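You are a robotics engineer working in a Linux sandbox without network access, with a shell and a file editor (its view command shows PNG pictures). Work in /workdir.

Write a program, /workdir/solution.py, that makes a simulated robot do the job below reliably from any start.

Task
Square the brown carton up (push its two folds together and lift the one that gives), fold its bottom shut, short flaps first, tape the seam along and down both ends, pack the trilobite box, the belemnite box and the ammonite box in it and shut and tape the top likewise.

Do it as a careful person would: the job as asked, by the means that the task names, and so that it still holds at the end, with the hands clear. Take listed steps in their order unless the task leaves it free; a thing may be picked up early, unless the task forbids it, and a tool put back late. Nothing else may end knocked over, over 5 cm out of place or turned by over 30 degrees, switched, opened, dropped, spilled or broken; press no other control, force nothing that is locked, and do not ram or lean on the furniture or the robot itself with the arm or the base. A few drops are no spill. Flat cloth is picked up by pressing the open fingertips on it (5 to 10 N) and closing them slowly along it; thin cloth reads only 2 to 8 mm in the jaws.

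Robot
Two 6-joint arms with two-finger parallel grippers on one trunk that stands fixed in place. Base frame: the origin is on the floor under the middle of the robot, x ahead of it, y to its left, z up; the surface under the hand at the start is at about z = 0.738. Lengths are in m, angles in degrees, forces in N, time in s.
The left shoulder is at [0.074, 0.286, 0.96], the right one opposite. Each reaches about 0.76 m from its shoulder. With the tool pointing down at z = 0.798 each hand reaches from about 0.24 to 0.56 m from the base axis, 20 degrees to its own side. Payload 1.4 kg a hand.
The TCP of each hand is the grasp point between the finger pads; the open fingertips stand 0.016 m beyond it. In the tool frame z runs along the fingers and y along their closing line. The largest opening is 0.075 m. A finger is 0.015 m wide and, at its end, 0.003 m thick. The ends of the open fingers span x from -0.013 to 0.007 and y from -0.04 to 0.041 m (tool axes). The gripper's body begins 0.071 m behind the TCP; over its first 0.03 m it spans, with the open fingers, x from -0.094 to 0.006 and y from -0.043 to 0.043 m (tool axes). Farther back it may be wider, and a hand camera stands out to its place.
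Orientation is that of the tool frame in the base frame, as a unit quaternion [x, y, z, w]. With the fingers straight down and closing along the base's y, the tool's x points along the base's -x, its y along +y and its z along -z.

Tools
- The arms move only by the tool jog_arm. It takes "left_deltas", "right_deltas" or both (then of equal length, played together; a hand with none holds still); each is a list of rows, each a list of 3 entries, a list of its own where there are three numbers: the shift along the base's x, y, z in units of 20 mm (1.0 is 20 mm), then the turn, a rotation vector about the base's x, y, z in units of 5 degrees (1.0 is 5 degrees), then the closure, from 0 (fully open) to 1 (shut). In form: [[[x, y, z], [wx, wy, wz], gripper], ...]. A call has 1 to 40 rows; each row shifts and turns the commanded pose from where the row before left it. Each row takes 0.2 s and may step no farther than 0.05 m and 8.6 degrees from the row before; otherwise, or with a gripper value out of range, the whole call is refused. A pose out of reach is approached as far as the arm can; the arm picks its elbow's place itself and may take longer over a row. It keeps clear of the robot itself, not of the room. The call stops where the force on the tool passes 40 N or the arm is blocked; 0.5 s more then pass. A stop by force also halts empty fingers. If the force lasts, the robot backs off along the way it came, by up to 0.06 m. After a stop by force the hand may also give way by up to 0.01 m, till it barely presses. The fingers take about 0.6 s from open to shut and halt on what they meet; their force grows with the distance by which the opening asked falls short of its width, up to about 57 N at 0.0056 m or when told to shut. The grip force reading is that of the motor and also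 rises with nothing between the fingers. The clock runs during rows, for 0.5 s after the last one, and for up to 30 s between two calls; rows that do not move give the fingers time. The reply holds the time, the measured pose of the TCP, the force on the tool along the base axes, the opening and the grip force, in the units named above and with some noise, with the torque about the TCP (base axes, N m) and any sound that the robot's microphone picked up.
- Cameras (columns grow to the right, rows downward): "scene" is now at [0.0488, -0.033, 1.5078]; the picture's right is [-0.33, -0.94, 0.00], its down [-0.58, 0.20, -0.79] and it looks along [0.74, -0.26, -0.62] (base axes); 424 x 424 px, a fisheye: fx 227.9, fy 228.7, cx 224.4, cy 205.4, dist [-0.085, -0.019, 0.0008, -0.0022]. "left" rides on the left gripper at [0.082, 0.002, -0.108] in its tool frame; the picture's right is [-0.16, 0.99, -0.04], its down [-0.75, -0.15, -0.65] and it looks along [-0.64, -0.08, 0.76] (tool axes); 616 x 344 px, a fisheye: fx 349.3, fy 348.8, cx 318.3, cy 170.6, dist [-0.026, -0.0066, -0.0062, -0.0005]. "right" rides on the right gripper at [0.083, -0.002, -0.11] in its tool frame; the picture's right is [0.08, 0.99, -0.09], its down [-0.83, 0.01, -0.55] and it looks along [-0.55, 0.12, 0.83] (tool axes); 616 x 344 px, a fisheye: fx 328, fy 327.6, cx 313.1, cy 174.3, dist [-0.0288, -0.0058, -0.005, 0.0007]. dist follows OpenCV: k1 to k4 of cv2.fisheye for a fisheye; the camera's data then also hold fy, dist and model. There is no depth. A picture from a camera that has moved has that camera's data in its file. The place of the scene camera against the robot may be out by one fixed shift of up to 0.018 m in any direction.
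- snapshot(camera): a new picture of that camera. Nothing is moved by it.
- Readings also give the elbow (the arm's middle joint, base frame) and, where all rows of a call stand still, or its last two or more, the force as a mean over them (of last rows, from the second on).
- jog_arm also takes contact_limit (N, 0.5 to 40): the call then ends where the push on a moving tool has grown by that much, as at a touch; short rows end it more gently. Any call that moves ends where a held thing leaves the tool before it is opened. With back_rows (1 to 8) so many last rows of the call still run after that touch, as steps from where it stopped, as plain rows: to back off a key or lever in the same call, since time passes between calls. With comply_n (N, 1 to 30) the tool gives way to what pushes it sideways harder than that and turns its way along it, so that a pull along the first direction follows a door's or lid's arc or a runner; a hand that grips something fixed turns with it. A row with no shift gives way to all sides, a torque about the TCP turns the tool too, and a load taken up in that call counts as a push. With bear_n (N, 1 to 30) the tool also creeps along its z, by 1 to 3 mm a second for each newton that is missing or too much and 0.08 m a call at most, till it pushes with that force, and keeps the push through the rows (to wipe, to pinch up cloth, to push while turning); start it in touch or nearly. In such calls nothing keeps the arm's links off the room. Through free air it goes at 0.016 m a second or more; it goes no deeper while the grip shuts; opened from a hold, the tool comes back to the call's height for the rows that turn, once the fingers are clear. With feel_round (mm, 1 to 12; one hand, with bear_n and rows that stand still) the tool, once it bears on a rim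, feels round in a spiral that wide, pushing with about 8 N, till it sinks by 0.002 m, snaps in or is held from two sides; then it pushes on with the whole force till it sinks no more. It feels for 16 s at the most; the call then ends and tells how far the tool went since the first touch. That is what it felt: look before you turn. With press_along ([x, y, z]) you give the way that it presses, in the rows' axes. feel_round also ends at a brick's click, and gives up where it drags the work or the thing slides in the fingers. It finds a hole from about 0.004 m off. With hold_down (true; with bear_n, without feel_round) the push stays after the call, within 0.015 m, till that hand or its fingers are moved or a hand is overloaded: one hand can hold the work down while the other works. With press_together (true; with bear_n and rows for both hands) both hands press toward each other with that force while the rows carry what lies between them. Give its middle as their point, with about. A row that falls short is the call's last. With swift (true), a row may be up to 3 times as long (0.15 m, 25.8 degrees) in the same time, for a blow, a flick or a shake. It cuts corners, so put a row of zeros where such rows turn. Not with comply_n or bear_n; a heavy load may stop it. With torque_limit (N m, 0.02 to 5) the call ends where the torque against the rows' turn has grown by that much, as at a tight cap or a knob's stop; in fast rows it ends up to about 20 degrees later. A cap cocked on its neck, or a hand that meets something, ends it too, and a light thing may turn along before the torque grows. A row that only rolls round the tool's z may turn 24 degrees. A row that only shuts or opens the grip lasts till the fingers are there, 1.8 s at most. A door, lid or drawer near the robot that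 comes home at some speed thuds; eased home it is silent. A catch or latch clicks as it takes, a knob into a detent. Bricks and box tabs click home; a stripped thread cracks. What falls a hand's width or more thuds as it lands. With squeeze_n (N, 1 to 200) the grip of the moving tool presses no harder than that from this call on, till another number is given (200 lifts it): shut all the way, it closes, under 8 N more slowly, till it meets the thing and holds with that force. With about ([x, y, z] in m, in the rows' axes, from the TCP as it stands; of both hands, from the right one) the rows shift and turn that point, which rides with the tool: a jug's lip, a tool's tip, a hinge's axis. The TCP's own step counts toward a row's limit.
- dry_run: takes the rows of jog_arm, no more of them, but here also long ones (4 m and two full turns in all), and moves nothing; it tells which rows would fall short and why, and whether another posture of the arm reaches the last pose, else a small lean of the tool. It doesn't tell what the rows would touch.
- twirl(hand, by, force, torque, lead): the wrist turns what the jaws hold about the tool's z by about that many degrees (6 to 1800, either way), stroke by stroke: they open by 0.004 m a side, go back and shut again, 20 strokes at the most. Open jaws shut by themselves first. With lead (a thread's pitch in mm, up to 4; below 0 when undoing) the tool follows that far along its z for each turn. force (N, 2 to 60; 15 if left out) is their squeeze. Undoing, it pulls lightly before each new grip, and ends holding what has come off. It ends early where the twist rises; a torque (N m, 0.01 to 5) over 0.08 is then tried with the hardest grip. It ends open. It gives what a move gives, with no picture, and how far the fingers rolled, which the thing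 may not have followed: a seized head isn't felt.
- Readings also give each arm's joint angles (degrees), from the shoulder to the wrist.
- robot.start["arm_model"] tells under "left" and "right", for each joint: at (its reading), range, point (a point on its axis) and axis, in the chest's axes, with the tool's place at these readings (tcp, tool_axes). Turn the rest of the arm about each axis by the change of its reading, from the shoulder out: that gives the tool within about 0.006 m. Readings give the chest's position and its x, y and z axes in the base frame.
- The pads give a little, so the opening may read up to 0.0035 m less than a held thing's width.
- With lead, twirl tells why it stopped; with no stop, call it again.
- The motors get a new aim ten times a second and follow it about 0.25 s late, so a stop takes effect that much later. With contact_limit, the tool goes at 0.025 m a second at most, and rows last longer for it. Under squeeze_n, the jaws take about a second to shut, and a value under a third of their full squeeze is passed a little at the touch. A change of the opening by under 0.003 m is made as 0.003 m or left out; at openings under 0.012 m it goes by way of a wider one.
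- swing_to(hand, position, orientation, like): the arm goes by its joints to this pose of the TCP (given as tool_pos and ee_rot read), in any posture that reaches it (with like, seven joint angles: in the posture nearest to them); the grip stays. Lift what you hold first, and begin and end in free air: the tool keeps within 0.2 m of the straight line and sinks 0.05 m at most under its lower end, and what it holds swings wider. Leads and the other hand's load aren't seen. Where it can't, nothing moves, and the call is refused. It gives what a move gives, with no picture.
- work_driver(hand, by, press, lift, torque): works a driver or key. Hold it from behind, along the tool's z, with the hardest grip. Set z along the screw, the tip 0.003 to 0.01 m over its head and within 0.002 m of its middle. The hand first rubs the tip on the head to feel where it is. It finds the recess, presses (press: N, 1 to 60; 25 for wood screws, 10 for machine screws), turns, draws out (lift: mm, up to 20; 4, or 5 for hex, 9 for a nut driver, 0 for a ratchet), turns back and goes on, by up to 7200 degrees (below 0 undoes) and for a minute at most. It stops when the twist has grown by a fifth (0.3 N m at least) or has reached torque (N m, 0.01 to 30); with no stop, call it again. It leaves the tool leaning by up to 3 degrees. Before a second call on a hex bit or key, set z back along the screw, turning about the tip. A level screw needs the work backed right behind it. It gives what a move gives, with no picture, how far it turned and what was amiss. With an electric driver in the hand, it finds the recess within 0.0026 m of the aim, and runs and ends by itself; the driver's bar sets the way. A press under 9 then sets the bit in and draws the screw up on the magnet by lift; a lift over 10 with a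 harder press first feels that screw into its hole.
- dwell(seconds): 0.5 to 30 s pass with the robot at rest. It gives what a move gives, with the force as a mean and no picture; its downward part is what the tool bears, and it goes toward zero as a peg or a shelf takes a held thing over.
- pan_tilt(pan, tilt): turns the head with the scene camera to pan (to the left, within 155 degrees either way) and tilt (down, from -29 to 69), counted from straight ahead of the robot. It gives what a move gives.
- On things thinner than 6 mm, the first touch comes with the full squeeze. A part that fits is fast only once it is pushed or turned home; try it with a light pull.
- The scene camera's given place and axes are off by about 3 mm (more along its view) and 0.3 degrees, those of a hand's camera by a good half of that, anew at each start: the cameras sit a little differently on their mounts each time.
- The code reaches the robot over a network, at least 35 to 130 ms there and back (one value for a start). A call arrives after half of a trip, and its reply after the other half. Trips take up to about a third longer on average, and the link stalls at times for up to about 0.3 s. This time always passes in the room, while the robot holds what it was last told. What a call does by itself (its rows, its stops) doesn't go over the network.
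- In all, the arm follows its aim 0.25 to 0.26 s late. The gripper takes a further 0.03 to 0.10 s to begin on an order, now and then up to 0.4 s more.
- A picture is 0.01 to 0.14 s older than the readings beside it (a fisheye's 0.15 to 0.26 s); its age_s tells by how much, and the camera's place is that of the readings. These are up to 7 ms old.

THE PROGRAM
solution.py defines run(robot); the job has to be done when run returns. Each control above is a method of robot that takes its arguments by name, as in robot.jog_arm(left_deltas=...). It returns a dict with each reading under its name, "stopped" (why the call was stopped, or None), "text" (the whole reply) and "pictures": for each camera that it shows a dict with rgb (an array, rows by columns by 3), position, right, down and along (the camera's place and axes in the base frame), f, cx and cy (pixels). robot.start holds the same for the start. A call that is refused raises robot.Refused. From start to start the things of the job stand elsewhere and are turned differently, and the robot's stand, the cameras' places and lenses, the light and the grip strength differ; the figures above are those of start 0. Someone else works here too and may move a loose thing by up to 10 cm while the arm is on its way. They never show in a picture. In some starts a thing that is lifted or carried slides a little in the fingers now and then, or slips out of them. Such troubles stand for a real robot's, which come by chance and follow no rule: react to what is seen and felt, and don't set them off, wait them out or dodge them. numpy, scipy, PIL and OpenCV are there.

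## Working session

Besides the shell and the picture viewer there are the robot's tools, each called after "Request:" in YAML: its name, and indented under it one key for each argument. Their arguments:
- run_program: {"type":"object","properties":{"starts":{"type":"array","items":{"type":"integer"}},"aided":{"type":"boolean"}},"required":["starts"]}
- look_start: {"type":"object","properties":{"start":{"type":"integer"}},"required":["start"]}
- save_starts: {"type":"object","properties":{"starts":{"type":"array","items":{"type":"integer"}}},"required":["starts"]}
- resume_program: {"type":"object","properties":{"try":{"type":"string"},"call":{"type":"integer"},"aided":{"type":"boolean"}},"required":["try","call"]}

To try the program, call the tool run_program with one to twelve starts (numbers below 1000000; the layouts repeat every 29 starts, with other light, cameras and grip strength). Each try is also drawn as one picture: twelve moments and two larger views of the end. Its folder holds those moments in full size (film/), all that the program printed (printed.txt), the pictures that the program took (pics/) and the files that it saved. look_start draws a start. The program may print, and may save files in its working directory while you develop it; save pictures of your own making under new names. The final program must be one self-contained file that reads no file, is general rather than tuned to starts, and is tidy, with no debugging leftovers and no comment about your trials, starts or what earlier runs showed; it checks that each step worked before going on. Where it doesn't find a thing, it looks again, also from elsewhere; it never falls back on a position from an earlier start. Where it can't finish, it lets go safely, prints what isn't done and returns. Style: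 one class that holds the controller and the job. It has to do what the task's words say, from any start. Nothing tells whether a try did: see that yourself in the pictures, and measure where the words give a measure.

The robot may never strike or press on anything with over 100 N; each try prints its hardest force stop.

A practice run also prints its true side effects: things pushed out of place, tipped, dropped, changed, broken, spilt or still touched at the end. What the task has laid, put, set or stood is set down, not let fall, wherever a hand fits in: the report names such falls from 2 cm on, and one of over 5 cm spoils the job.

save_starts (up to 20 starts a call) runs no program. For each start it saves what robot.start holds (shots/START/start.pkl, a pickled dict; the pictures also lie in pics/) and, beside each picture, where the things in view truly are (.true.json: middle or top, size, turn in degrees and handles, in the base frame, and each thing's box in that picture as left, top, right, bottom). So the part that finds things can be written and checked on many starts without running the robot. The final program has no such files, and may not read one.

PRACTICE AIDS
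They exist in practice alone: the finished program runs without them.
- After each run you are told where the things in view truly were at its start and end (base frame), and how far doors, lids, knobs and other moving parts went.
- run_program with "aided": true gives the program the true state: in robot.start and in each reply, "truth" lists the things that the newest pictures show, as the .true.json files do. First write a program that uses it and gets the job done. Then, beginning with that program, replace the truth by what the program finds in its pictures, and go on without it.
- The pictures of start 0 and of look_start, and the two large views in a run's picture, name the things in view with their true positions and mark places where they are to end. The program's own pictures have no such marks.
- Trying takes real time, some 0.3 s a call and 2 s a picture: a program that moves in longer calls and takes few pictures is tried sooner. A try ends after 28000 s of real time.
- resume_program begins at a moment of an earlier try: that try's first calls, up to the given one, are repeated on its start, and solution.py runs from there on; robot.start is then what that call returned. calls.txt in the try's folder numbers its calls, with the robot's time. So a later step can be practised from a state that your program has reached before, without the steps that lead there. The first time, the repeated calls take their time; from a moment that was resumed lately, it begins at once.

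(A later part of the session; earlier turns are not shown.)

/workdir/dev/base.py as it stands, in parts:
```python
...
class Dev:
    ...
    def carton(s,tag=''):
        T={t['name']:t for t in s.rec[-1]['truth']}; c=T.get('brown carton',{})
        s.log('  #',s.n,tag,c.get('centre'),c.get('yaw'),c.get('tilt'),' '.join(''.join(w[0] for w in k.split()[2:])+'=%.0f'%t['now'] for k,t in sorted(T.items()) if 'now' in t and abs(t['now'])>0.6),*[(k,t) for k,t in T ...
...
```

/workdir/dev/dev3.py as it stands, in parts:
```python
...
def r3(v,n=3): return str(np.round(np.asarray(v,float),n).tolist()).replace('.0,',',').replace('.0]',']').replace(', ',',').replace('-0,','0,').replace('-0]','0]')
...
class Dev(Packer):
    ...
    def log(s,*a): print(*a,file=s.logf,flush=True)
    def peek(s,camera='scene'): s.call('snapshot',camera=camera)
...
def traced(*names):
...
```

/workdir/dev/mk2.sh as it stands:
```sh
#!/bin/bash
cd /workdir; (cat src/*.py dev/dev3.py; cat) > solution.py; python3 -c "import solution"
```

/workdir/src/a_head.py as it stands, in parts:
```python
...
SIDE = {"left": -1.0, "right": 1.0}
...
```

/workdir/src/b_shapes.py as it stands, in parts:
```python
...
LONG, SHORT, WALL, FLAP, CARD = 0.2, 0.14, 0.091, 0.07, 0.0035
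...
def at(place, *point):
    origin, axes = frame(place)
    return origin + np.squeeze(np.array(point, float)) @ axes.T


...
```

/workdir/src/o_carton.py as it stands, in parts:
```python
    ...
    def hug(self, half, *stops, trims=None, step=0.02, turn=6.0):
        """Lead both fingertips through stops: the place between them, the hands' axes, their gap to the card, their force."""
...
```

```bash
cd /workdir && cat src/c_sight.py src/n_look.py
```

```text
# Pictures. A view is a picture with its camera's place, axes and lens.
def view_of(picture):
    u, _, v = np.linalg.svd(np.array([picture[key] for key in ("right", "down", "along")], float).T)
    return {"rgb": np.asarray(picture["rgb"], np.float32), "position": np.array(picture["position"], float),
            "axes": u @ v, "focus": np.array([picture["f"], picture["fy"]]),
            "middle": np.array([picture["cx"], picture["cy"]]), "lens": np.r_[picture["dist"][::-1], 1]}


def project(view, points):
    q = (points - view["position"]) @ view["axes"]
    radius = np.hypot(q[..., 0], q[..., 1]) + 1e-9
    angle = np.arctan2(radius, q[..., 2])
    bent = angle * np.polyval(view["lens"], np.minimum(angle, 1.2) ** 2)
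    return q[..., :2] * (bent / radius)[..., None] * view["focus"] + view["middle"]


def ground(view, pixels, z):
    """Where the rays through these pixels reach the height z."""
    m = (pixels - view["middle"]) / view["focus"]
    angle = bent = np.linalg.norm(m, axis=-1, keepdims=True) + 1e-9
    for _ in range(8):
        angle = bent / np.polyval(view["lens"], np.minimum(angle, 1.2) ** 2)
    rays = np.concatenate([m * np.sin(angle) / bent, np.cos(angle)], -1) @ view["axes"].T
    return view["position"] + rays * ((z - view["position"][2]) / rays[..., 2])[..., None]


def sample(image, pixels):
    """An image's values at these pixels; 0 outside it."""
    flat = pixels.reshape(-1, 2).astype(np.float32)
    rows = np.resize(flat, (len(flat) // 512 + 1, 512, 2))
    values = cv2.remap(image.astype(np.float32), rows, None, cv2.INTER_LINEAR)
    return values.reshape(-1, *image.shape[2:])[:len(flat)].reshape(pixels.shape[:-1] + image.shape[2:])


def on_map(image, points):
    return sample(image, (points[..., 1::-1] - MAP[0, 0, 1::-1]) / CELL)


def spread(image, size):
    return cv2.dilate(image.astype(np.float32), cv2.getStructuringElement(cv2.MORPH_ELLIPSE, (size, size)))


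def ramp(value, low, high):
    return np.clip((value - low) / (high - low), 0, 1)


def silhouette(view, boxes, corner=0, zoom=1, shape=None):
    mask = np.zeros(shape or view["rgb"].shape[:2], np.uint8)
    for outline in project(view, np.array([centre + (CORNERS * half) @ axes.T for centre, axes, half in boxes]).reshape(-1, 8, 3)):
        hull = cv2.convexHull(np.round(((outline - corner + 0.5) * zoom - 0.5) * 16).astype(np.int32))
        cv2.fillConvexPoly(mask, hull, 1, cv2.LINE_8, 4)
    return mask


def classify(view, table, brown):
    """Add to a view how much each pixel looks like felt, card, red plastic or paper, from 0 to 1."""
    rgb = view["rgb"] + 8
    spots = project(view, grid(np.arange(0.25, 0.62, 0.01), np.arange(-0.7, 0.3, 0.01), [table]))
    colours = sample(np.log(cv2.blur(rgb, (3, 3))), spots)[sample(view["clear"], spots) > 0.99]
    redness = colours @ [1.2, -1, 0]
    felt = np.median(colours[redness < np.percentile(redness, 40)], 0)
    for _ in range(3):
        off = colours - felt
        felt = np.median(colours[(np.ptp(off, axis=1) < 0.12) & (np.abs(off.mean(1)) < 0.4)], 0)
    tint = np.log(cv2.GaussianBlur(rgb, (0, 0), 0.6)) - felt
    red, blue, bright = tint[..., 0] - tint[..., 1], tint[..., 2] - tint[..., 1], tint.mean(-1)
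    warmth = rgb[..., 0] - 1.2 * np.exp(felt[0] - felt[2]) * rgb[..., 2]
    view["tint"] = tint
    view["felt"] = ramp(np.hypot(red, blue), 0.2, 0.1) * ramp(np.abs(bright), 0.7, 0.45)
    view["card"] = spread(ramp(red - blue, 0.6 * brown, 0.75 * brown), 3) * ramp(warmth / np.maximum(spread(warmth, 3), 5), 0.15, 0.85)
    view["red"] = ramp(np.log(rgb[..., 0] * rgb[..., 1:].min(-1) / rgb[..., 1] ** 2), 0.08, 0.24)
    view["paper"] = ramp(bright, 0.35, 0.7)


def search(view, probes, places):
    """The place at which the probes (an image and points of the thing, each) read most, and its score, 1 at best."""
    readings = [sample(np.dstack([(2 * image - 1) * view["clear"], view["clear"]]), project(view, at_all(places, points))).mean(1)
                for image, points in probes]
    readings = np.array([reading[:, 0] / (0.15 + 0.85 * reading[:, 1]) for reading in readings])
    scores = (readings.mean(0) + readings.min(0)) / 2
    return places[scores.argmax()], scores.max()


def home_in(view, probes, places):
    for step in (0.008, 0.003, 0.001):
        place, score = search(view, probes, places)
        places = place + grid(*[np.arange(-2, 3) * step] * 2, [0], np.arange(-2, 3) * step * 400)
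    return search(view, probes, places)


def fit(view, weights, shape, start, steps):
    """The parameters whose shape covers most weight, and the share that this is of all the weight around it."""
    cols, rows, width, height = cv2.boundingRect(spread(silhouette(view, shape(start)), 81).astype(np.uint8))
    window = cv2.resize(weights[rows:rows + height, cols:cols + width].astype(np.float32), None, fx=3, fy=3)

    def covered(parameters):
        return window[silhouette(view, shape(parameters), (cols, rows), 3, window.shape) > 0]

    best, moves = np.array(start, float), np.diag(steps)[np.nonzero(steps)]
    most = covered(best).sum()
    for scale in 0.5 ** np.arange(6):
        for _ in range(8):
            before = most
            for move in np.vstack([moves, -moves]) * scale:
                gain = covered(best + move).sum()
                if gain > most:
                    best, most = best + move, gain
            if most == before:
                break
    return best, most / (window[window > 0].sum() + 500)


def edge_pixels(view, image, points, normals, reach):
    """Where a bright face gives way to dark near these points of its outline, the way out there, and which show it."""
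    pixels = project(view, points)
    out = unit(project(view, points + 0.002 * normals) - pixels)
    offsets = np.arange(-reach - 4, reach + 4.1, 0.5)
    lines = pixels[:, None] + offsets[:, None] * out[:, None]
    light, clear = sample(cv2.GaussianBlur(image, (0, 0), 0.6), lines), sample(view["clear"], lines)
    light = np.maximum(light, 0.55 * light[:, :4].mean(1, keepdims=True))
    drop = (light[:, 4:-12] - light[:, 12:-4]) * clear[:, 14:-2] * np.linspace(1, 0.5, len(offsets) - 16)
    around = drop.argmax(1)[:, None] + np.arange(2, 15)
    profile = np.take_along_axis(light, around, 1)
    slope = np.maximum(-np.diff(profile), 0) ** 2 + 1e-6
    found = pixels + out * ((offsets[around[:, 1:]] - 0.25) * slope).sum(1, keepdims=True) / slope.sum(1, keepdims=True)
    return found, out, (np.take_along_axis(clear, around, 1).min(1) > 0.99) & (profile[:, -1] < 0.7 * profile[:, 0])


def resect(view, place, shown):
    """The camera's pose from the flat carton that lies at a place and seems to lie at another, and how firmly that fixes it."""
    points, normals = flat_outline()
    points, normals, turn = at(place, points), normals @ frame(place)[1].T, rot("z", place[3] - shown[3])
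    position, axes = place[:3] + turn @ (view["position"] - shown[:3]), turn @ view["axes"]
    solid = cv2.medianBlur((view["card"] * 255).astype(np.uint8), 15).astype(np.float32)

    def moved(by):
        return dict(view, position=position + by[:3] / 1000, axes=turn_by(by[3:6]) @ axes)

    def misfit(by):
        return np.r_[by / [30, 30, 30, 5, 5, 5, 0.5], ((project(moved(by), points[seen]) - pixels[seen]) * out[seen]).sum(1) + by[6]]

    change = np.zeros(7)
    for reach in (24, 24, 8, 4, 2):
        pixels, out, seen = edge_pixels(moved(change), solid if reach > 4 else view["rgb"][..., 0], points, normals, reach)
        result = least_squares(misfit, change, loss="soft_l1", f_scale=reach / 4, max_nfev=15)
        change = result.x
    if (np.abs(result.fun[7:]) < 0.8).sum() < max(35, 0.85 * seen.sum()):
        return None
    doubt = np.linalg.inv(result.jac.T @ result.jac)[:6, :6] + np.diag([1.2] * 3 + [0.25] * 3) ** 2
    return moved(change)["position"], moved(change)["axes"], np.linalg.inv(np.linalg.cholesky(doubt))


def labels(view, centre, reach, step):
    """The white labels that lie at the height of this centre and near it: place, length and tint of each one's frame."""
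    span = np.arange(-reach, reach, step)
    pixels = project(view, centre + grid(span, span, [0])).reshape(len(span), -1, 2)
    light = sample(view["rgb"].min(-1), pixels)
    closing = np.ones((int(0.007 / step) | 1,) * 2)
    white = cv2.morphologyEx(light, cv2.MORPH_CLOSE, closing)
    white = cv2.morphologyEx(white, cv2.MORPH_OPEN, cv2.getStructuringElement(cv2.MORPH_ELLIPSE, (int(0.012 / step) | 1,) * 2))
    white = (white > 0.76 * spread(white, int(0.024 / step) | 1)) & (white > 90)
    found = []
    for contour in cv2.findContours(white.astype(np.uint8), cv2.RETR_LIST, cv2.CHAIN_APPROX_NONE)[0]:
        m = cv2.moments(contour)
        if m["m00"] * step ** 2 < 0.0008:
            continue
        spreads, ways = np.linalg.eigh(np.array([[m["mu02"], m["mu11"]], [m["mu11"], m["mu20"]]]) / m["m00"])
        width, length = (np.sqrt(12 * spreads) + 1) * step
        if 0.045 < length < 0.08 and 1.3 < length / width < 2.6 and m["m00"] > 0.9 * 12 * np.sqrt(spreads.prod()):
            middle = centre + np.array([m["m01"], m["m10"], 0]) / m["m00"] * step - [reach, reach, 0]
            place = np.r_[middle, wrap(heading(ways[:, 1]), 180)]
            lid, label = (np.median(sample(view["rgb"] + 8, project(view, at(place, border(length / 2 + d, width / 2 + d)))), 0)
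                          for d in (0.006, -0.005))
            found.append((place, length, np.log(lid / label) - np.log(lid / label).mean()))
    return found



    # ------------------------------------------------------------------ sight

    def look(self, camera="scene"):
        return self.prepare(camera, self.call("snapshot", camera=camera)["pictures"][camera])

    def prepare(self, camera, picture):
        """A view from where the camera truly is, in which the arms are marked."""
        view = dict(view_of(picture), camera=camera)
        if camera == "scene":
            view["position"] += self.sight
        else:
            p, axes = np.array(self.reading[camera + "_tool_pos"]), from_quaternion(self.reading[camera + "_ee_rot"])
            view["mount"], view["joints"] = ((view["position"] - p) @ axes, axes.T @ view["axes"]), self.joints(camera)
            self.set_camera(view)
        clear = 1 - silhouette(view, [(STAND[0] + y * Y, STAND[1], STAND[2] * [1, 0.1, 1])
                                      for y in np.arange(-0.42, 0.43, 0.07) if camera == "scene"])
        for hand in SIDE:
            centres, radii = self.balls(hand, *self.pose(hand), self.width(hand))
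            limbs = np.linspace(centres[-1], [centres[-5], shoulder(hand) - 0.06 * Z], 12).reshape(-1, 3)
            centres, radii = np.vstack([centres, limbs]), np.r_[radii, [0.038] * 24] + (0.005 if hand == camera else 0.012)
            ahead = (centres - view["position"]) @ view["axes"]
            for pixel, radius, q in zip(project(view, centres), radii, ahead):
                if q[2] > radius:
                    cv2.circle(clear, (int(pixel[0]), int(pixel[1])), int(view["focus"][0] * radius / np.linalg.norm(q)) + 1, 0, -1)
        view["clear"] = clear * (cv2.blur(view["rgb"].max(-1), (5, 5)) > 14)
        classify(view, self.table, self.brown if camera == "scene" else 0.35)
        return view

    def set_camera(self, view):
        p, axes = self.true_pose(view["camera"], view["joints"])
        view["position"], view["axes"] = p + axes @ (view["mount"][0] + self.bracket[view["camera"]]), axes @ view["mount"][1]

    def places(self, step=0.02, turns=range(0, 360, 15), near=None, reach=0.13):
        """Places to search: all over the table, or near one."""
        low, high = ([0.2, -0.85], [0.72, 0.42]) if near is None else (near[:2] - reach, near[:2] + reach)
        return grid(np.arange(low[0], high[0], step), np.arange(low[1], high[1], step), [self.table], turns)

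    def spot_flat(self, view, near=None):
        """The place of the flat carton's middle, and how well it matches."""
        face = grid(np.linspace(-0.1, 0.1, 4), np.linspace(-0.155, 0.155, 5), [0.01])
        if near is None:
            felt = sample(view["felt"] * view["clear"], project(view, MAP + self.table * Z)) > 0.5
            felt = cv2.medianBlur(felt.astype(np.uint8), 13)
            places = self.places(0.025, range(-60, 120, 10))
            places = places[on_map(cv2.fillConvexPoly(felt, cv2.convexHull(cv2.findNonZero(felt)), 1), places) > 0.5]
        else:
            places = self.places(0.01, near[3] + np.arange(-6, 7, 3), near, 0.06)
        probes = [(view["card"], face), (view["card"], border(0.108, 0.163, 0.01))]
        place = search(view, probes + [(view["felt"], border(0.14, 0.19))], places)[0]
        return home_in(view, probes + [(1 - view["card"], border(0.122, 0.177, 0.01))], self.places(0.008, place[3] + np.arange(-6, 7, 3), place, 0.028))

    def spot_gun(self, view):
        """The place under the gun's middle, and how well it matches."""
        thing, lift = 1 - view["felt"], GUN_HEIGHT * Z
        handle = HANDLE + lift + grid(np.linspace(-0.052, 0.045, 6), [0], [0.008])
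        around = np.vstack([handle[:5] + 0.034 * Y, handle[:5] - 0.034 * Y, handle[:1] - 0.03 * X, ring(ROLL + lift, 0.09)[[2, 3, 7, 8]]])
        probes = [(spread(view["red"], 3), handle), (thing, ring(ROLL + lift, 0.046)), (view["felt"], around)]
        place, score = home_in(view, probes, self.places(0.015, range(-60, 121, 10)))
        fitted = fit(view, (2 * thing - 1) * view["clear"], lambda p: placed(p + [0, 0, GUN_HEIGHT, 0], GUN), place, [0.004, 0.004, 0, 2])[0]
        return (fitted if np.linalg.norm(fitted[:2] - place[:2]) < 0.025 else place), score

    def spot_hub(self, view):
        """The gun's place from its red handle and hub in a view from close by, and how well it matches."""
        handle, hub = HANDLE + grid(np.linspace(-0.02, 0.055, 5), [0], [GUN_HEIGHT + 0.014]), ROLL + (GUN_HEIGHT + 0.026) * Z
        probes = [(view["red"], handle), (view["red"], ring(hub, 0.027)), (1 - view["red"], ring(hub, 0.047)),
                  (1 - view["red"], np.vstack([handle + 0.022 * Y, handle - 0.022 * Y]))]
        place, score = home_in(view, probes, self.places(0.008, self.gun[3] + np.arange(-20, 21, 5), self.gun, 0.04))
        return fit(view, (2 * view["red"] - 1) * view["clear"], lambda p: placed(p + [0, 0, GUN_HEIGHT, 0], RED_PARTS), place,
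                   [0.002, 0.002, 0, 1])[0], score

    def spot_leaflet(self, view):
        across = np.linspace(-0.195, 0.195, 9)
        sides = grid([0.0, 0.02], [-0.23, 0.23], [0])
        return home_in(view, [(view["paper"], grid([0.005], across, [0.008])), (1 - view["felt"], grid([0.03], across, [0.09])),
                              (view["felt"], np.vstack([grid([-0.009], across, [0]), sides]))],
                       grid(np.arange(0.44, 0.86, 0.007), np.arange(-0.55, 0.2, 0.025), [self.table], range(-36, 37, 4)))

    def spot_board(self, view):
        lids = np.array(list(self.boxes.values()))[:, :2]
        start = np.r_[lids.mean(0), self.table, heading(np.linalg.svd(lids - lids.mean(0))[2][1])]
        others = silhouette(view, sum((self.obstacles[name] for name in ("carton", *self.boxes)), []))
        return fit(view, (1 - 2 * view["felt"]) * view["clear"] * (1 - spread(others, 3)), lambda p: placed(p, BOARD), start,
                   [0.003, 0.003, 0, 2])[0]

    def spot_boxes(self, view, centre, reach, step):
        """The places of the lids at this height and their labels' lengths, by the boxes' names."""
        found = {}
        for place, length, tint in labels(view, centre, reach, step):
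            likeness = {name: tint @ unit(colour) for name, colour in SPECIMENS.items()}
            name = max(likeness, key=likeness.get)
            if likeness[name] > max(0.45 * np.linalg.norm(SPECIMENS[name]), 0.7 * np.linalg.norm(tint), found.get(name, [0])[0]):
                found[name] = likeness[name], place, length
        return {name: value[1:] for name, value in found.items()}

    def vantages(self, hand, target, count):
        """Poses, as unlike as may be, from which a hand's camera overlooks a target."""
        gaze = unit([-0.58, 0, 0.81])
        stances = STANCES[STANCES @ gaze @ Z < -0.72]
        poses = np.vstack([target - stances @ (CAMERA + distance * gaze) for distance in (0.32, 0.41)])
        stances = np.vstack([stances, stances])
        q = inverse(hand, poses, stances)
        able = np.nonzero((joint_margin(q) > 10) & (np.abs(q[:, [0, 5]]).max(1) < 65))[0]
        ease = self.ease(hand, poses[able] - 0.03 * Z, stances[able], TCP, (), opening=OPENING)
        able = able[ease > ease.max() - 0.1]
        unlike = np.linalg.norm((q[able, None] - q[able]) * [1, 1, 1, 1, 1, 0.3], axis=-1)
        picks = [unlike.sum(1).argmax()]
        while len(picks) < count:
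            picks.append(unlike[picks].min(0).argmax())
        return [(poses[i], stances[i]) for i in sorted(able[picks], key=lambda i: q[i, 4])]

    def calibrate(self, views, place):
        """Find the errors of both arms from their views of the flat carton; return its true place."""
        fixes = [(view, resect(view, place, self.spot_flat(view, place)[0])) for view in views]
        fixes = [(view, *fix) for view, fix in fixes if fix]
        if min(sum(fix[0]["camera"] == hand for fix in fixes) for hand in SIDE) < 2:
            return None
        spreads = np.r_[0.015, 0.015, 0.01, 3, ([0.8, 0.7, 0.7, 4, 1.2, 2] + [0.002] * 3 + [0.0013] * 3) * 2]

        def misfit(guess):
            values, misfits = guess * spreads, [guess]
            for hand, own in zip(SIDE, values[4:].reshape(2, 12)):
                home = shoulder(hand) + 0.25 * X
                self.offset[hand], self.shift[hand], self.bracket[hand] = own[:6], TCP, own[9:]
                self.shift[hand] = own[6:9] + home - self.true_pose(hand, inverse(hand, home, DOWN))[0]
            for view, position, axes, firmness in fixes:
                self.set_camera(view)
                off = at(np.r_[place[:3], 0] + values[:4], position - place[:3]) - view["position"]
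                misfits.append(firmness @ np.r_[off * 1000, turn_of(rot("z", values[3]) @ axes @ view["axes"].T)])
            return np.concatenate(misfits)

        guess = least_squares(misfit, np.zeros(len(spreads)), loss="soft_l1", f_scale=2.5, max_nfev=10, ftol=1e-3).x
        misfit(guess)
        return place + guess[:4] * spreads[:4]

    def take_stock(self, view):
        """Note where the things and the free felt are; False if something isn't seen."""
        place, score = self.spot_flat(view)
        gun, gun_score = self.spot_gun(view)
        boxes = self.spot_boxes(view, np.array([0.45, 0.0, self.table + BOARD_HEIGHT + BOX_HEIGHT]), 0.45, 0.0015)
        if score < 0.3 or gun_score < 0.4 or len(boxes) < len(SPECIMENS):
            return False
        self.brown = np.median(sample(view["tint"] @ [1, 0, -1], project(view, at(place, border(0.08, 0.12)))))
        classify(view, self.table, self.brown)
        self.set_carton(fit(view, (2 * view["card"] - 1) * view["clear"], lambda p: placed(p, FLAT), place, [0.003, 0.003, 0, 1])[0], FLAT)
        self.set_gun(gun)
        for name, (lid, _) in boxes.items():
            self.set_box(name, lid)
        self.obstacles.update(table=placed([0, 0, self.table, 0], TABLE), board=placed(self.spot_board(view), BOARD),
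                              leaflet=placed(self.spot_leaflet(view)[0], LEAFLET))
        movable = spread(silhouette(view, self.obstacles["carton"] + self.obstacles["gun"]
                                    + placed(gun, [([0.11, -0.03, 0.03], np.eye(3), [0.045, 0.03, 0.03])])), 7)
        self.backdrop = spread(view["card"] > 0.3, 3) * (1 - movable)
        felt = sample(np.maximum(view["felt"] * view["clear"], movable), project(view, MAP + self.table * Z)) > 0.2
        felt = cv2.medianBlur(felt.astype(np.uint8), 5)
        self.felt = (cv2.distanceTransform(felt, cv2.DIST_L2, 5) - cv2.distanceTransform(1 - felt, cv2.DIST_L2, 5)) * CELL
        return True

    def survey(self):
        """Find the things, and tie both arms and the scene camera to the flat carton."""
        for more, (pan, tilt) in enumerate(((-20, 58), (-10, 62), (-30, 54), (-15, 50))):
            self.rest(*SIDE, out=80 + 4 * more)
            self.call("pan_tilt", pan=pan, tilt=tilt)
            scene, views = self.look(), []
            if not self.take_stock(scene):
                continue
            for hand in SIDE:
                for pose in self.vantages(hand, self.carton[:3], 4 + more):
                    self.travel({hand: pose}, TCP, pause=3)
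                    views.append(self.look(hand))
                self.rest(hand)
            place = self.calibrate(views, self.carton) if self.track() < 0.008 else None
            if place is None:
                continue
            self.aim = {hand: (*self.pose(hand), TCP, TIP) for hand in SIDE}
            error, ray = place[:3] - ground(scene, project(scene, self.carton[:3]), place[2]), unit(place[:3] - scene["position"])
            self.table, self.sight = place[2], self.sight + error - ray * (error @ ray)
            scene["position"] += error - ray * (error @ ray)
            if self.take_stock(scene):
                slots = grid([-0.1, -0.08, -0.06, 0.06, 0.08, 0.1], [(LONG - SHORT) / 2], [0.012])
                return self.set_carton(min((place, place - [0, 0, 0, 180]), key=lambda own: sum(
                    sample((view["tint"][..., 0] - 0.5) * view["clear"], project(view, at(own, slots))).sum() for view in views)))
        raise Trouble("the carton, the boxes and the tape gun were not all found")

    def set_carton(self, place, shape=None):
        self.carton, self.shape = np.array(place, float), shape or self.shape
        self.obstacles["carton"] = placed(self.carton, self.shape)

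    def set_gun(self, place):
        self.gun, self.obstacles["gun"] = place, placed(place + [0, 0, GUN_HEIGHT, 0], GUN)

    def set_box(self, name, place):
        self.boxes[name], self.obstacles[name] = place, placed(place, BOX)

    def match(self, view, shape, place):
        """The place, near this one, at which a shape fits the card in a scene view, and how well."""
        others = sum((self.obstacles.get(name, []) for name in ("gun", "board", *self.boxes)), [])
        weights = np.minimum(2 * view["card"] - 1, 1 - self.backdrop) * view["clear"] * (1 - spread(silhouette(view, others), 5))
        for _ in range(3):
            before = place
            place, quality = fit(view, weights, lambda p: placed(p, shape), before, [0.008, 0.008, 0, 4])
            if np.linalg.norm(place[:2] - before[:2]) < 0.03:
                break
        return place, quality

    def track(self):
        """Look where the carton is; return how far that is from where it was thought to be."""
        place, quality = self.match(self.look(), self.shape, self.carton)
        moved = apart(place - self.carton)
        self.set_carton(place)
        return moved

    def room(self, places, outline, *skip):
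        """How far an outline at these places stays from the other things, and how far within the felt."""
        points = at_all(places, outline)
        boxes = [box for name, own in self.obstacles.items() if name not in ("table", *skip) for box in own]
        return (np.min([box_distance(points, box).min(1) for box in boxes], 0),
                on_map(self.felt + 1, points).min(1) - 1)
```

```bash
cd /workdir && cat src/p_tape.py src/q_pack.py; sed -n '/^traced(/,$p' solution.py
```

```text
    # ------------------------------------------------------------------ flaps

    def plan_fold(self, height, face, flaps, hands, inward, offsets):
        """The hand, its axes, the point of its fingers' flank and the offset along the edge with which to press a flap down."""
        normal, options = frame(self.carton)[1] @ FACES[face], []
        wanted = -np.cos(np.radians(inward)) * Z - np.sin(np.radians(inward)) * normal
        panels = placed(self.carton, standing_carton(height, flaps))
        del panels[list(FACES).index(face)]
        for hand in hands:
            for outward, point in FLANKS:
                off = np.degrees(np.arccos(np.clip(STANCES @ outward @ wanted, -1, 1)))
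                fair = (off < 22) & (np.abs(STANCES @ unit(CORNER - point) @ normal) > 0.55)
                for offset in offsets:
                    ease = np.min([self.ease(hand, at(self.carton, flap_point(height, face, angle, FLAP, 0.003) + offset * Y), STANCES[fair],
                                             point, other=angle < 50 and self.aim[MATE[hand]], carton=panels) for angle in (0, 40, 80)], 0)
                    score = ease - 3 * lack(ease, 0.15) - off[fair] / 40 + (STANCES[fair] * self.aim[hand][1]).sum((1, 2)) / 30
                    options.append((score.max(), ease[score.argmax()], hand, STANCES[fair][score.argmax()], point, offset * Y))
        return max(options, key=lambda option: option[0])[1:]

    def reach_flap(self, height, face, flaps, *how):
        """Bring a flank of the fingers onto a flap's edge; return the hand, its axes, that point and its offset."""
        self.set_carton(self.carton, standing_carton(height, flaps))
        for _ in range(3):
            _, hand, axes, point, offset = self.plan_fold(height, face, flaps, *how)
            edge = flap_point(height, face, 0, FLAP, 0.006) + offset
            self.closure[hand] = 1.0
            self.travel({hand: (at(self.carton, edge + 0.03 * Z), axes)}, point)
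            if face == "far" or self.track() < 0.015:
                break
        self.move(hand, (at(self.carton, edge + 0.008 * Z), axes), point=point, step=0.012)
        return hand, axes, point, offset

    def bend(self, height, face, hold, angles, force, radius=FLAP, inward=0.0):
        """Stops that follow a flap through these angles while pressing down on it."""
        push = -force * Z - inward * frame(self.carton)[1] @ FACES[face]
        return [(at(self.carton, flap_point(height, face, angle, radius, CARD) + hold[3]), hold[1], push) for angle in angles]

    def crease_short(self, height, face, flaps):
        """Bend a short flap in past level; it springs back half way."""
        hand, axes, point, _ = hold = self.reach_flap(height, face, flaps, ["right"], 25, [0])
        self.move(hand, *self.bend(height, face, hold, (8, 15, 22), 9, inward=1.5),
                  *[self.bend(height, face, hold, [angle], 4.3 / np.sin(np.radians(angle)))[0] for angle in range(30, 66, 7)], point=point)
        arm = (self.aimed(hand, CORNER)[0] - at(self.carton, flap_point(height, face, 0, 0))) @ frame(self.carton)[1]
        hold = hand, axes, CORNER, arm[0] * X
        self.move(hand, *self.bend(height, face, hold, range(73, 109, 7), 5.5, np.hypot(*arm[1:])), point=CORNER)
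        p = self.aimed(hand, CORNER)[0]
        self.move(hand, *self.bend(height, face, hold, (95, 80, 65, 50), 0, np.hypot(*arm[1:])), (np.r_[p[:2], self.table + height + 0.1], axes), point=CORNER)

    def crease_long(self, height, face, flaps):
        """Bend a long flap in until it is level; it springs back half way. The right hand leaves the short flaps meanwhile."""
        how = (15, (0.04, 0.06, 0.08)) if face == "far" else (5, (0, 0.04))
        hand, axes, point, _ = hold = self.reach_flap(height, face, flaps, ["left"], *how)
        self.move(hand, *self.bend(height, face, hold, (8, 15, 22, 30, 38), 10, inward=1.5), point=point)
        if face == "far":
            p, own = self.aimed("right", TIP)
            self.move("right", (p + 0.1 * Z, own), step=0.015)
            self.rest("right")
        self.move(hand, *self.bend(height, face, hold, range(45, 91, 7), 7), point=point)
        back = self.bend(height, face, hold, range(80, 35, -10), 0)
        self.move(hand, *back, (back[-1][0] + 0.05 * Z, axes), point=point)

    def fold_flaps(self, height):
        """Fold the upper flaps in, the short ones first."""
        self.shove(self.spot, 0.025)
        self.rest("left")
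        self.crease_short(height, "left", [0, 0, 0, 0])
        self.crease_short(height, "right", [60, 0, 0, 0])
        self.set_carton(self.carton, standing_carton(height, [60, 60, 0, 0]))
        self.track()
        path = at(self.carton, [flap_point(height, "left", angle, 0.052, CARD) - 0.012 * X for angle in range(58, 107, 6)])
        axes = self.stance("right", path[[0, -1]], frame(self.carton)[1] @ squeeze_axes(1, 0, -3, 32, -90), CORNER,
                           carton=self.obstacles["carton"][2:4])[0]
        self.travel({"right": (path[0] + 0.06 * Z, axes)}, CORNER)
        self.move("right", (path[0] + 0.015 * Z, axes), *[(p, axes, -(1.4 + 0.6 * i) * Z) for i, p in enumerate(path[1:])],
                  point=CORNER, step=0.015)
        self.peek()
        self.crease_long(height, "far", [90, 90, 0, 0])
        self.crease_long(height, "near", [90, 90, 0, 45])
        self.set_carton(self.carton, standing_carton(height, [88, 88, 45, 45]))
        self.rest("left", out=10)

    # ------------------------------------------------------------------ the tape gun

    def pick_up(self, hand, name, widths, weight, centre, balls, squeeze):
        """Shut the fingers on a thing and take its weight; False if their opening doesn't fit it."""
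        self.settle(hand, tries=2)
        opening, (p, axes) = self.width(hand), self.aimed(hand)
        self.jaws(hand, 0, squeeze_n=squeeze)
        if not widths[0] < self.width(hand) < widths[1]:
            self.jaws(hand, opening)
            self.nudge(hand, 0.08 * Z)
            return False
        self.load[hand], self.cargo[hand] = (weight, (centre - p) @ axes), np.c_[(balls[:, :3] - p) @ axes, balls[:, 3]]
        del self.obstacles[name]
        return True

    def let_go(self, hand, opening):
        self.load[hand], self.cargo[hand] = (0.0, TCP), ()
        self.nudge(hand, TCP)
        self.jaws(hand, opening)

    def gun_pose(self, place, grip, above=0.0):
        return at(place, GRIPS[grip][1] + (GUN_HEIGHT + above) * Z), rot("z", place[3]) @ GRIPS[grip][0]

    def find_gun(self):
        """Look for the gun from the hand, else from the head; return how far it is from where it was thought to be."""
        place, score = self.spot_hub(self.look("right"))
        if score < 0.55:
            for out in (80, 90, 70):
                self.rest("right", out=out)
                place, score = self.spot_gun(self.look())
                if score > 0.4:
                    break
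            else:
                raise Trouble("the tape gun isn't to be seen")
        moved = apart(place - self.gun)
        self.set_gun(place)
        return moved

    def take_gun(self, grip):
        for _ in range(5):
            self.closure["right"] = 0.1
            self.travel({"right": self.gun_pose(self.gun, grip, 0.09)}, TCP, pause=1)
            self.find_gun()
            if np.linalg.norm(self.gun_pose(self.gun, grip, 0.09)[0] - self.aim["right"][0]) > 0.03:
                continue
            self.move("right", self.gun_pose(self.gun, grip, 0.05), self.gun_pose(self.gun, grip), point=TCP, step=0.018)
            middle = self.gun + [0, 0, GUN_HEIGHT, 0]
            if self.pick_up("right", "gun", (0.015, 0.03), GUN_WEIGHT, at(middle, 0.03 * X),
                            np.c_[at(middle, GUN_BALLS[:, :3]), GUN_BALLS[:, 3]], 200):
                return self.nudge("right", 0.04 * Z, step=0.012)
        raise Trouble("the tape gun can't be picked up")

    def put_gun(self, place, grip):
        self.travel({"right": self.gun_pose(place, grip, 0.04)}, TCP)
        self.move("right", self.gun_pose(place, grip), point=TCP, step=0.008)
        self.let_go("right", 0.065)
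        self.nudge("right", 0.09 * Z)
        self.set_gun(place)

    def park_gun(self, flat_spot):
        """Lay the gun out of the carton's way, turned so that the hand can take it for taping."""
        places = self.places(0.02, range(10, 81, 10), self.gun, 0.25)
        things = self.room(places, GUN_BALLS[:, :3] + 0.02 * Z, "gun")[0] - 0.02
        head, handle = (self.room(places, outline)[1] for outline in (np.vstack([ring(ROLL, 0.055), GUN_BALLS[-4:, :3]]), GUN_BALLS[:4, :3]))
        busy = [box for place in (self.carton, flat_spot) for box in placed(place, FLAT + [(-0.22 * Y, np.eye(3), np.array([0.08, 0.05, 0.1]))])]
        busy += placed(self.spot, [(-0.08 * Y, np.eye(3), np.array([0.13, 0.16, 0.1]))])
        clear = np.min([box_distance(at_all(places, GUN_BALLS[:, :3]), box) - GUN_BALLS[:, 3] for box in busy], (0, 2))
        ease = np.min([self.ease("right", at_all(places, np.array([spot + (GUN_HEIGHT + above) * Z]))[:, 0], rot("z", places[:, 3]) @ own, TCP, gun=[])
                       for own, spot in GRIPS.values() for above in (0, 0.09)], 0)
        self.parking = least(places, np.linalg.norm((places - self.gun) * [1, 1, 0, 0.001], axis=1) + lack(ease, 0.5) + 3 * lack(ease, 0.2)
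                             + 8 * (lack(things, 0.02) + lack(head, 0.02) + lack(handle, -0.03)) + 4 * lack(clear, 0.02))
        self.take_gun("carrying")
        self.gun_home = self.gun
        self.put_gun(self.parking, "carrying")

    def return_gun(self):
        for _ in range(3):
            self.take_gun("carrying")
            self.put_gun(self.gun_home, "carrying")
            if self.find_gun() < 0.03:
                return
        raise Trouble("the tape gun isn't back in its place")

    def lay_strip(self, height):
        """While the left hand holds the flaps down, tape up the right end and along the seam to past its middle."""
        self.take_gun("taping")
        own, spot = GRIPS["taping"]
        roller = (ROLLER + [-0.009, 0.003, 0] - spot) @ own

        def stop(y, z, pitch=90, push=TCP):
            return (at(self.carton, 0, y, height + z), rot("z", self.carton[3] - 90) @ rot("y", pitch) @ rot("x", 90) @ own,
                    frame(self.carton)[1] @ push)

        def roll(*stops, step=0.008):
            self.move("right", *stops, point=roller, step=step, turn=3)
            return str(self.reading.get("heard"))

        self.travel({"right": stop(-0.17, 0)[:2]}, roller)
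        self.track()
        seam = at(self.carton, 0, 0.07, height + 0.004)
        axes = self.stance("left", [seam, seam + 0.055 * Z], frame(self.carton)[1] @ squeeze_axes(-1, 20, 0, 55, -90), carton=[], opening=0.066)[0]
        self.closure["left"] = 0.12
        self.travel({"left": (seam + 0.065 * Z, axes)})
        self.move("left", (seam + 0.045 * Z, axes), (seam, axes, -18 * Z), step=0.007)
        roll(stop(-0.13, -0.052), step=0.015)
        self.settle("right", point=roller, within=0.003)
        self.peek()
        wall = roll(stop(-0.116, -0.052, 90, 6.5 * Y), stop(-0.116, -0.052, 90, 6.5 * Y), stop(-0.116, 0, 90, 6.5 * Y), step=0.006)
        roll(stop(-0.118, 0), stop(-0.118, 0.028), stop(-0.079, 0.028, 85), step=0.012)
        self.settle("right", point=roller, within=0.003)
        roll(stop(-0.079, 0.016, 85, -7 * Z), step=0.005)
        self.peek()
        top = roll(stop(0.02, 0.016, 85, Y - 7 * Z), step=0.01)
        cut = roll(stop(0.02, 0.016, 85), stop(0.02, 0.03, 85), stop(-0.03, 0.13, 85), step=0.02)
        self.move("left", (seam, axes, -2 * Z))
        shut = self.miss("left")[2] < 0.01
        self.nudge("left", 0.05 * Z)
        self.set_carton(self.carton, standing_carton(height, [90] * 4))
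        self.peek("left")
        self.rest("left", out=10)
        self.put_gun(self.parking, "taping")
        return wall, top, cut, shut

    def tape(self, height):
        """Tape the seam along and down both ends, with one strip from each end."""
        self.lay_strip(height)
        self.grasp = "tray" if height == UPENDED else "upright"
        self.set_carton(self.carton - [0, 0, 0, 180])
        self.shove(self.spot)
        self.rest("left", out=10)
        self.lay_strip(height)

    # ------------------------------------------------------------------ the boxes

    def hold_ease(self, hand, lids, opening, tilt=np.eye(3), **instead):
        """The ease of every hold on a box at each of these places."""
        turns = (tilt @ rot("z", lids[:, 3]))[:, None]
        tips = lids[:, None, :3] + (turns @ HOLD_TIPS[..., None])[..., 0]
        touch = ("table", "board", "carton", *self.boxes)
        ease = np.minimum(self.ease(hand, tips, turns @ HOLD_AXES, touch=touch, opening=opening, **instead),
                          self.margin(hand, tips + 0.07 * Z, turns @ HOLD_AXES, TIP) / 15)
        return np.minimum(ease, 0.3 + ease / 4) - np.abs(HOLDS[:, 0]) / 70 - np.abs(HOLDS[:, 3]) * 3

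    def slot(self, name):
        """A box's place in the carton, and its tilt as it goes in."""
        x, y, tilt = SLOTS[name]
        axes = frame(self.carton)[1]
        return np.r_[at(self.carton, x, y, 2 * CARD + BOX_HEIGHT + abs(tilt) / 2800), self.carton[3] + 90], axes @ rot("y", tilt) @ axes.T

    def plan_box(self, name):
        """The hand and hold for a box, its place as that hand takes it, and a place on the table if it can't go straight in."""
        lids, (slot, tilt) = self.boxes[name] + grid([0], [0], [0], [0, 180]), self.slot(name)
        takes = {hand: self.hold_ease(hand, lids, 0.056, **{name: []}) for hand in SIDE}
        puts = {hand: np.minimum(self.hold_ease(hand, slot[None], 0.05, tilt, **{name: []})[0] + 0.2,
                                 self.hold_ease(hand, slot[None] + [0, 0, 0.11, 0], 0.05, tilt, carton=[])[0]) - 9 * (HOLDS[:, 0] != 0)
                for hand in SIDE}
        options = []
        for hand in SIDE:
            ease = np.minimum(takes[hand], puts[hand])
            half_turn, hold = np.unravel_index(ease.argmax(), ease.shape)
            options.append((ease.max() + 0.15, hand, hold, lids[half_turn], None))
        if max(option[0] for option in options) < 0.3:
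            places = self.places(0.035, [0], self.carton, 0.4)
            things, felt = self.room(places, 0.01 * Z[None], name)
            places = places[(things > 0.08) & (felt > 0.05) & (places[:, 0] < 0.56)]
            places = places[np.argsort(np.linalg.norm(places[:, :2] - lids[0, :2] / 2 - [0.17, -0.08], axis=1))[:30]]
            places = (places[:, None] + grid([0], [0], [BOX_HEIGHT], range(0, 360, 30))).reshape(-1, 4)
            there = {hand: self.hold_ease(hand, places, 0.062, **{name: []}) for hand in SIDE}
            onward = np.max([np.minimum(there[hand], puts[hand]).max(1) for hand in SIDE], 0).reshape(-1, 2, 6).max(1)
            for hand in SIDE:
                ease = np.minimum(takes[hand][0], there[hand]), np.tile(onward, 2).reshape(-1, 1)
                ease = np.minimum(*ease) + sum(ease) / 20
                where, hold = np.unravel_index(ease.argmax(), ease.shape)
                options.append((ease.max(), hand, hold, lids[0], places[where]))
        return max(options, key=lambda option: option[0])

    def box_pose(self, lid, hold, above=0.0, tilt=np.eye(3)):
        turn = tilt @ rot("z", lid[3])
        return lid[:3] + turn @ HOLD_TIPS[hold] + above * Z, turn @ HOLD_AXES[hold]

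    def find_box(self, name):
        """Look for a box from the head, with the arms out of the way."""
        for out in (45, 80):
            self.rest(*SIDE, out=out)
            view = self.look()
            found = self.spot_boxes(view, np.array([0.45, -0.1, self.table + BOX_HEIGHT]), 0.55, 0.0015)
            for other in set(found) & set(self.boxes):
                lid = found[other][0]
                if box_distance(lid[:3] - 0.03 * Z, self.obstacles["board"][0]) < 0:
                    lid[:3] = ground(view, project(view, lid[:3]), lid[2] + BOARD_HEIGHT)
                self.set_box(other, lid)
            if name in found:
                return
        raise Trouble(f"the {name} box isn't to be seen")

    def take_box(self, name, hand, hold, lid):
        """Look at a box from close by and pick it up; False if that didn't work."""
        self.closure[hand] = 0.0
        self.travel({hand: self.box_pose(lid, hold, 0.07)}, pause=2)
        seen = self.spot_boxes(self.look(hand), lid[:3], 0.08, 0.0007).get(name)
        if seen is None:
            self.find_box(name)
            return False
        place = np.r_[seen[0][:3], lid[3] + wrap(seen[0][3] - lid[3], 180)]
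        self.set_box(name, place)
        if apart(place - lid) > 0.02:
            return False
        self.closure[hand] = 1 - 0.066 / OPENING
        self.move(hand, self.box_pose(place, hold, 0.03))
        self.settle(hand, tries=2)
        self.move(hand, self.box_pose(place, hold), step=0.01)
        balls = np.c_[at(place, grid([-0.024, 0.024], [-0.009, 0.009], [-0.018])), [0.018] * 4]
        if not self.pick_up(hand, name, (0.04, 0.058), BOX_WEIGHT, balls[:, :3].mean(0), balls, 25):
            return False
        self.nudge(hand, 0.05 * Z, step=0.015)
        return True

    def pack(self, name):
        """Set a box down in the carton, by way of the table if no hand can take it as it has to go in."""
        self.shove(self.spot, 0.035)
        for _ in range(8):
            _, hand, hold, lid, relay = self.plan_box(name)
            self.rest(MATE[hand])
            if not self.take_box(name, hand, hold, lid):
                continue
            if relay is not None:
                self.travel({hand: self.box_pose(relay, hold, 0.04)})
                self.move(hand, self.box_pose(relay, hold), step=0.01)
                self.let_go(hand, 0.07)
                self.nudge(hand, 0.06 * Z)
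                self.set_box(name, relay)
                continue
            self.track()
            slot, tilt = self.slot(name)
            inward = frame(self.carton)[1] @ [-0.6 * SLOTS[name][0], -0.1 * SLOTS[name][1], 0]
            p, axes = self.box_pose(slot, hold, 0, tilt)
            self.travel({hand: (p + inward + 0.18 * Z, axes)})
            self.settle(hand, within=0.003, tries=2)
            self.move(hand, (p + inward / 2 + 0.1 * Z, axes), (p + 0.045 * Z, axes), step=0.02)
            self.peek(hand)
            self.move(hand, (p, axes, -Z), step=0.008)
            self.let_go(hand, self.width(hand) + 0.008)
            self.move(hand, (p + 0.03 * tilt @ Z, axes), (p + inward / 2 + 0.1 * Z, axes), (p + inward + 0.16 * Z, axes), step=0.02)
            self.peek(hand)
            del self.boxes[name]
            return
        raise Trouble(f"the {name} box can't be packed")

    def peek(self, camera="scene"):
        pass

    def note(self, *what):
        pass

    # ------------------------------------------------------------------ the job

    def steps(self):
        return [("finding the things", self.survey),
                ("choosing a spot", lambda: setattr(self, "spot", self.choose_spot())),
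                ("squaring the carton up", self.square_up),
                ("turning its bottom up", self.stand_on_top),
                ("folding the bottom", lambda: self.fold_flaps(UPENDED)),
                ("taping the bottom", lambda: self.tape(UPENDED)),
                ("standing the carton upright", self.stand_upright),
                *[(f"packing the {name} box", lambda name=name: self.pack(name)) for name in SPECIMENS],
                ("folding the top", lambda: self.fold_flaps(UPRIGHT)),
                ("taping the top", lambda: self.tape(UPRIGHT)),
                ("putting the tape gun back", self.return_gun)]
traced('plan_fold','plan_box','choose_spot','lay_strip','prise')
def run(robot):
    d=Dev(robot,'052',75); d.prise(.0092) and d.overbend(); d.call('dwell',seconds=3); d.go(3,3)
```

```bash
cd /workdir && dev/lg | tail -n 22; cat dev/ed.py; ls runs | tail -n 5
```

```text
! prise True 
84 t153 overbend r [404,-276,889] e[-3,-3,0] F[1,1,-5] lw=96
85 t156 overbend l [386,34,918] e[8,1,0] C=[394,-180,820,4,0] lw=95 ltf=1
86 t159 overbend r [397,-189,850] e[0,-19,22] F[1,4,-15] C=[392,-136,800,4,0] lw=135
87 t159 overbend r [397,-189,850] e[0,-19,22] F[1,3,-17] 
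89 t178 overbend r [409,-299,886] e[0,-4,-3] F[0,1,-1] C=[396,-184,821,4,0] lw=93
90 t179 overbend r [411,-299,948] e[2,-4,-2] C=[396,-185,821,4,0] lw=92
 # 91 scene track<overbend 
 track [400,-198,746,5] -> [400,-169,746,1] q0.90 true [396,-185,821,4,0]
== 3 turning its bottom up call 92
 note left 1
 note right 1
93 t187 travel<flank l [356,-36,837] e[-5,2,-8] | r [368,-326,845] e[0,0,0] 
 # 94 scene track<flank 
 track [400,-169,746,1] -> [401,-183,746,8] q0.91 true [396,-185,821,4,0]
95 t190 hug<turn_over l [351,-93,817] e[-1,0,1] F[2,-6,-2] | r [375,-297,821] e[-4,1,-3] F[1,5,0] C=[398,-190,821,5,0] lw=88
96 t197 hug<turn_over l [428,-122,949] e[-3,-15,13] F[0,0,0] | r [442,-298,944] e[-7,15,8] F[1,1,-1] C=[386,-169,820,2,0] lw=79
 # 97 scene turn_over<stand_on_top 
98 t200 hug<turn_over l [428,-81,897] e[-1,1,-5] | r [451,-340,903] e[-1,-2,1] 
 # 99 scene track<turn_over 
 track [440,-210,746,5] -> [355,-154,746,-6] q0.88 true [386,-169,820,2,0]
 # 100 scene 
def sub(f,a,b):
    f=find(f); s=open(f).read(); assert a in s,(f,a); open(f,'w').write(s.replace(a,b))
def between(f,a,b,new):
    f=find(f); s=open(f).read(); i=s.index(a); j=s.index(b,i+1) if b else len(s); open(f,'w').write(s[:i]+new+s[j:])
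def find(f):
    import glob; return f if '/' in f else glob.glob(f'/workdir/src/{f}*')[0]
def add(f,new): open(find(f),'a').write(new)
056_start17
057_start17
058_start17
059_start17
060_start17
```

```bash
cd /workdir && dev/mk2.sh <<'EOF'
traced('plan_fold')
def run(robot):
    d=Dev(robot,'060',94); half=LONG/2+CARD
    axes={h:d.aim[h][1] for h in SIDE}
    for h in SIDE: d.log(h,r3(axes[h].T,2))
    start=np.r_[at(d.carton,[-0.036,-0.012,SHORT/2+CARD]),d.carton[3]]
    trims={h:s*.004 for h,s in SIDE.items()}
    d.hug(half,(start,axes,.015,0),(start,axes,0,0),(start,axes,0,4),trims=trims,step=.01)
    for z in (0,.006,.012,.02,.03,.045,.06,.08):
        d.hug(half,(start+[0,0,z,0],axes,0,4),step=.012)
        if z in(0,.02): d.peek('left'); d.peek('right'); d.peek()
EOF
```

```text
(no output)
```

Request:
resume_program:
  try: "060_start17"
  call: 94
  aided: true

```text
start 17: the program ran to its end; ended at 197 s after 15 calls; force stops 0; side effects: none; picture: runs/061_start17/film.png
truly, at the start (base frame, m): brown carton middle [0.4, -0.171, 0.749], turned -100.0 degrees; trilobite box middle [0.297, 0.035, 0.773], turned 91.0 degrees; brown carton inside top [0.361, -0.163, 0.821], turned -100.0 degrees; belemnite box middle [0.461, 0.043, 0.773], turned -99.0 degrees; ammonite box middle [0.377, 0.035, 0.773], turned 169.0 degrees; brown carton front bottom flap middle [0.32, -0.156, 0.749], turned to 0.0 degrees (shut 90.0, open 0.0); brown carton left bottom flap middle [0.329, -0.127, 0.755], turned to 0.0 degrees (shut 90.0, open 0.0); brown carton back bottom flap middle [0.295, -0.294, 0.758], turned to 0.0 degrees (shut 90.0, open 0.0); brown carton left wall middle [0.405, -0.141, 0.755], turned to 2.0 degrees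 (shut 90.0, open 0.0); brown carton back wall middle [0.375, -0.308, 0.758], turned to 178.0 degrees (shut 90.0, open 0.0); brown carton front top flap middle [0.48, -0.185, 0.749], turned to 0.0 degrees (shut 90.0, open 0.0); brown carton left top flap middle [0.481, -0.155, 0.755], turned to 0.0 degrees (shut 90.0, open 0.0); brown carton back top flap middle [0.455, -0.323, 0.758], turned to 0.0 degrees (shut 90.0, open 0.0); loan board middle [0.377, 0.035, 0.753], turned 90.0 degrees; carton leaflet middle [0.721, -0.25, 0.88], turned -82.0 degrees; red tape gun middle [0.407, -0.552, 0.776], turned -6.0 degrees
truly, at the end (base frame, m): brown carton middle [0.39, -0.187, 0.787], turned -86.0 degrees; trilobite box middle [0.297, 0.035, 0.773], turned 91.0 degrees; belemnite box middle [0.461, 0.043, 0.773], turned -99.0 degrees; ammonite box middle [0.377, 0.035, 0.773], turned 169.0 degrees; brown carton left bottom flap middle [0.307, -0.097, 0.897], turned to 0.0 degrees (shut 90.0, open 0.0); brown carton left wall middle [0.384, -0.092, 0.897], turned to 113.4 degrees (shut 90.0, open 0.0); brown carton right bottom flap middle [0.319, -0.285, 0.821], turned to -0.0 degrees (shut 90.0, open 0.0); brown carton right wall middle [0.397, -0.28, 0.821], turned to 113.4 degrees (shut 90.0, open 0.0); brown carton back bottom flap middle [0.309, -0.191, 0.931], turned to 0.0 degrees (shut 90.0, open 0.0); brown carton back wall middle [0.391, -0.185, 0.931], turned to 66.6 degrees (shut 90.0, open 0.0); brown carton left top flap middle [0.461, -0.087, 0.897], turned to 1.2 degrees (shut 90.0, open 0.0); brown carton right top flap middle [0.474, -0.275, 0.82], turned to -0.0 degrees (shut 90.0, open 0.0); brown carton front bottom flap middle [0.309, -0.192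, 0.788], turned to 0.1 degrees (shut 90.0, open 0.0); brown carton back top flap middle [0.472, -0.18, 0.93], turned to 0.0 degrees (shut 90.0, open 0.0); loan board middle [0.377, 0.035, 0.753], turned 90.0 degrees; brown carton front top flap middle [0.471, -0.181, 0.787], turned to 0.0 degrees (shut 90.0, open 0.0)
truly, parts that move: brown carton front bottom flap turns from 90 (shut) to 0 (open) degrees: 0 at the start, 0 to 0.1 on the way, 0.1 at the end; brown carton left bottom flap turns from 90 (shut) to 0 (open) degrees: 0 at the start, 0 to 0 on the way, 0 at the end; brown carton back bottom flap turns from 90 (shut) to 0 (open) degrees: 0 at the start, 0 to 0 on the way, 0 at the end; brown carton left wall turns from 90 (shut) to 0 (open) degrees: 2 at the start, 2 to 135 on the way, 113.4 at the end; brown carton back wall turns from 90 (shut) to 0 (open) degrees: 178 at the start, 45 to 178 on the way, 66.6 at the end; brown carton front top flap turns from 90 (shut) to 0 (open) degrees: 0 at the start, 0 to 0 on the way, 0 at the end; brown carton left top flap turns from 90 (shut) to 0 (open) degrees: 0 at the start, 0 to 5 on the way, 1.2 at the end; brown carton back top flap turns from 90 (shut) to 0 (open) degrees: 0 at the start, 0 to 0 on the way, 0 at the end
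```

```bash
cd /workdir && dev/lg
```

```text
left [[-0.57,-0.1,-0.82],[0.47,0.77,-0.42],[0.67,-0.62,-0.39]]
right [[-0.57,0.07,-0.82],[-0.51,0.75,0.42],[0.64,0.66,-0.39]]
95 t189 hug l [361,-79,818] e[-1,0,2] F[2,-6,-2] | r [362,-285,823] e[-4,1,-1] F[4,6,-1] C=[397,-176,821,3,0] lw=93
96 t190 hug l [361,-78,818] e[-1,1,-2] F[0,-4,-1] | r [363,-284,818] e[-3,1,-2] F[1,5,0] C=[398,-176,821,4,0]
 # 97 left 
 # 98 right 
 # 99 scene 
100 t192 hug l [358,-79,822] e[-4,0,-4] F[0,-4,0] | r [368,-285,830] e[1,0,4] F[1,5,-1] C=[398,-176,822,6,1]
101 t192 hug l [356,-79,826] e[-5,0,-6] F[0,-4,0] | r [367,-284,835] e[1,1,3] F[0,4,0] C=[397,-176,824,6,2]
102 t193 hug l [356,-80,837] e[-6,-2,-3] F[1,-5,-1] | r [367,-284,843] e[1,1,3] F[0,4,0] C=[397,-176,830,6,5] lw=97
 # 103 left C=[396,-176,830,6,5]
 # 104 right 
 # 105 scene 
106 t194 hug l [357,-82,849] e[-4,-4,0] F[0,-3,0] | r [367,-284,854] e[1,2,4] F[1,5,-1] C=[398,-178,836,6,9] lw=104
107 t195 hug l [360,-87,872] e[-2,-9,7] F[-1,-2,1] | r [364,-280,870] e[-2,5,5] F[2,5,-2] C=[396,-182,848,4,16] lw=114
108 t196 hug l [356,-91,890] e[-5,-13,10] F[0,-1,0] | r [362,-278,884] e[-4,7,4] F[2,4,-1] C=[394,-183,856,5,21] lw=119
109 t197 hug l [354,-92,911] e[-8,-14,11] F[1,-2,-1] | r [361,-276,906] e[-5,9,6] F[3,4,-2] C=[391,-184,864,4,24] lw=118
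```

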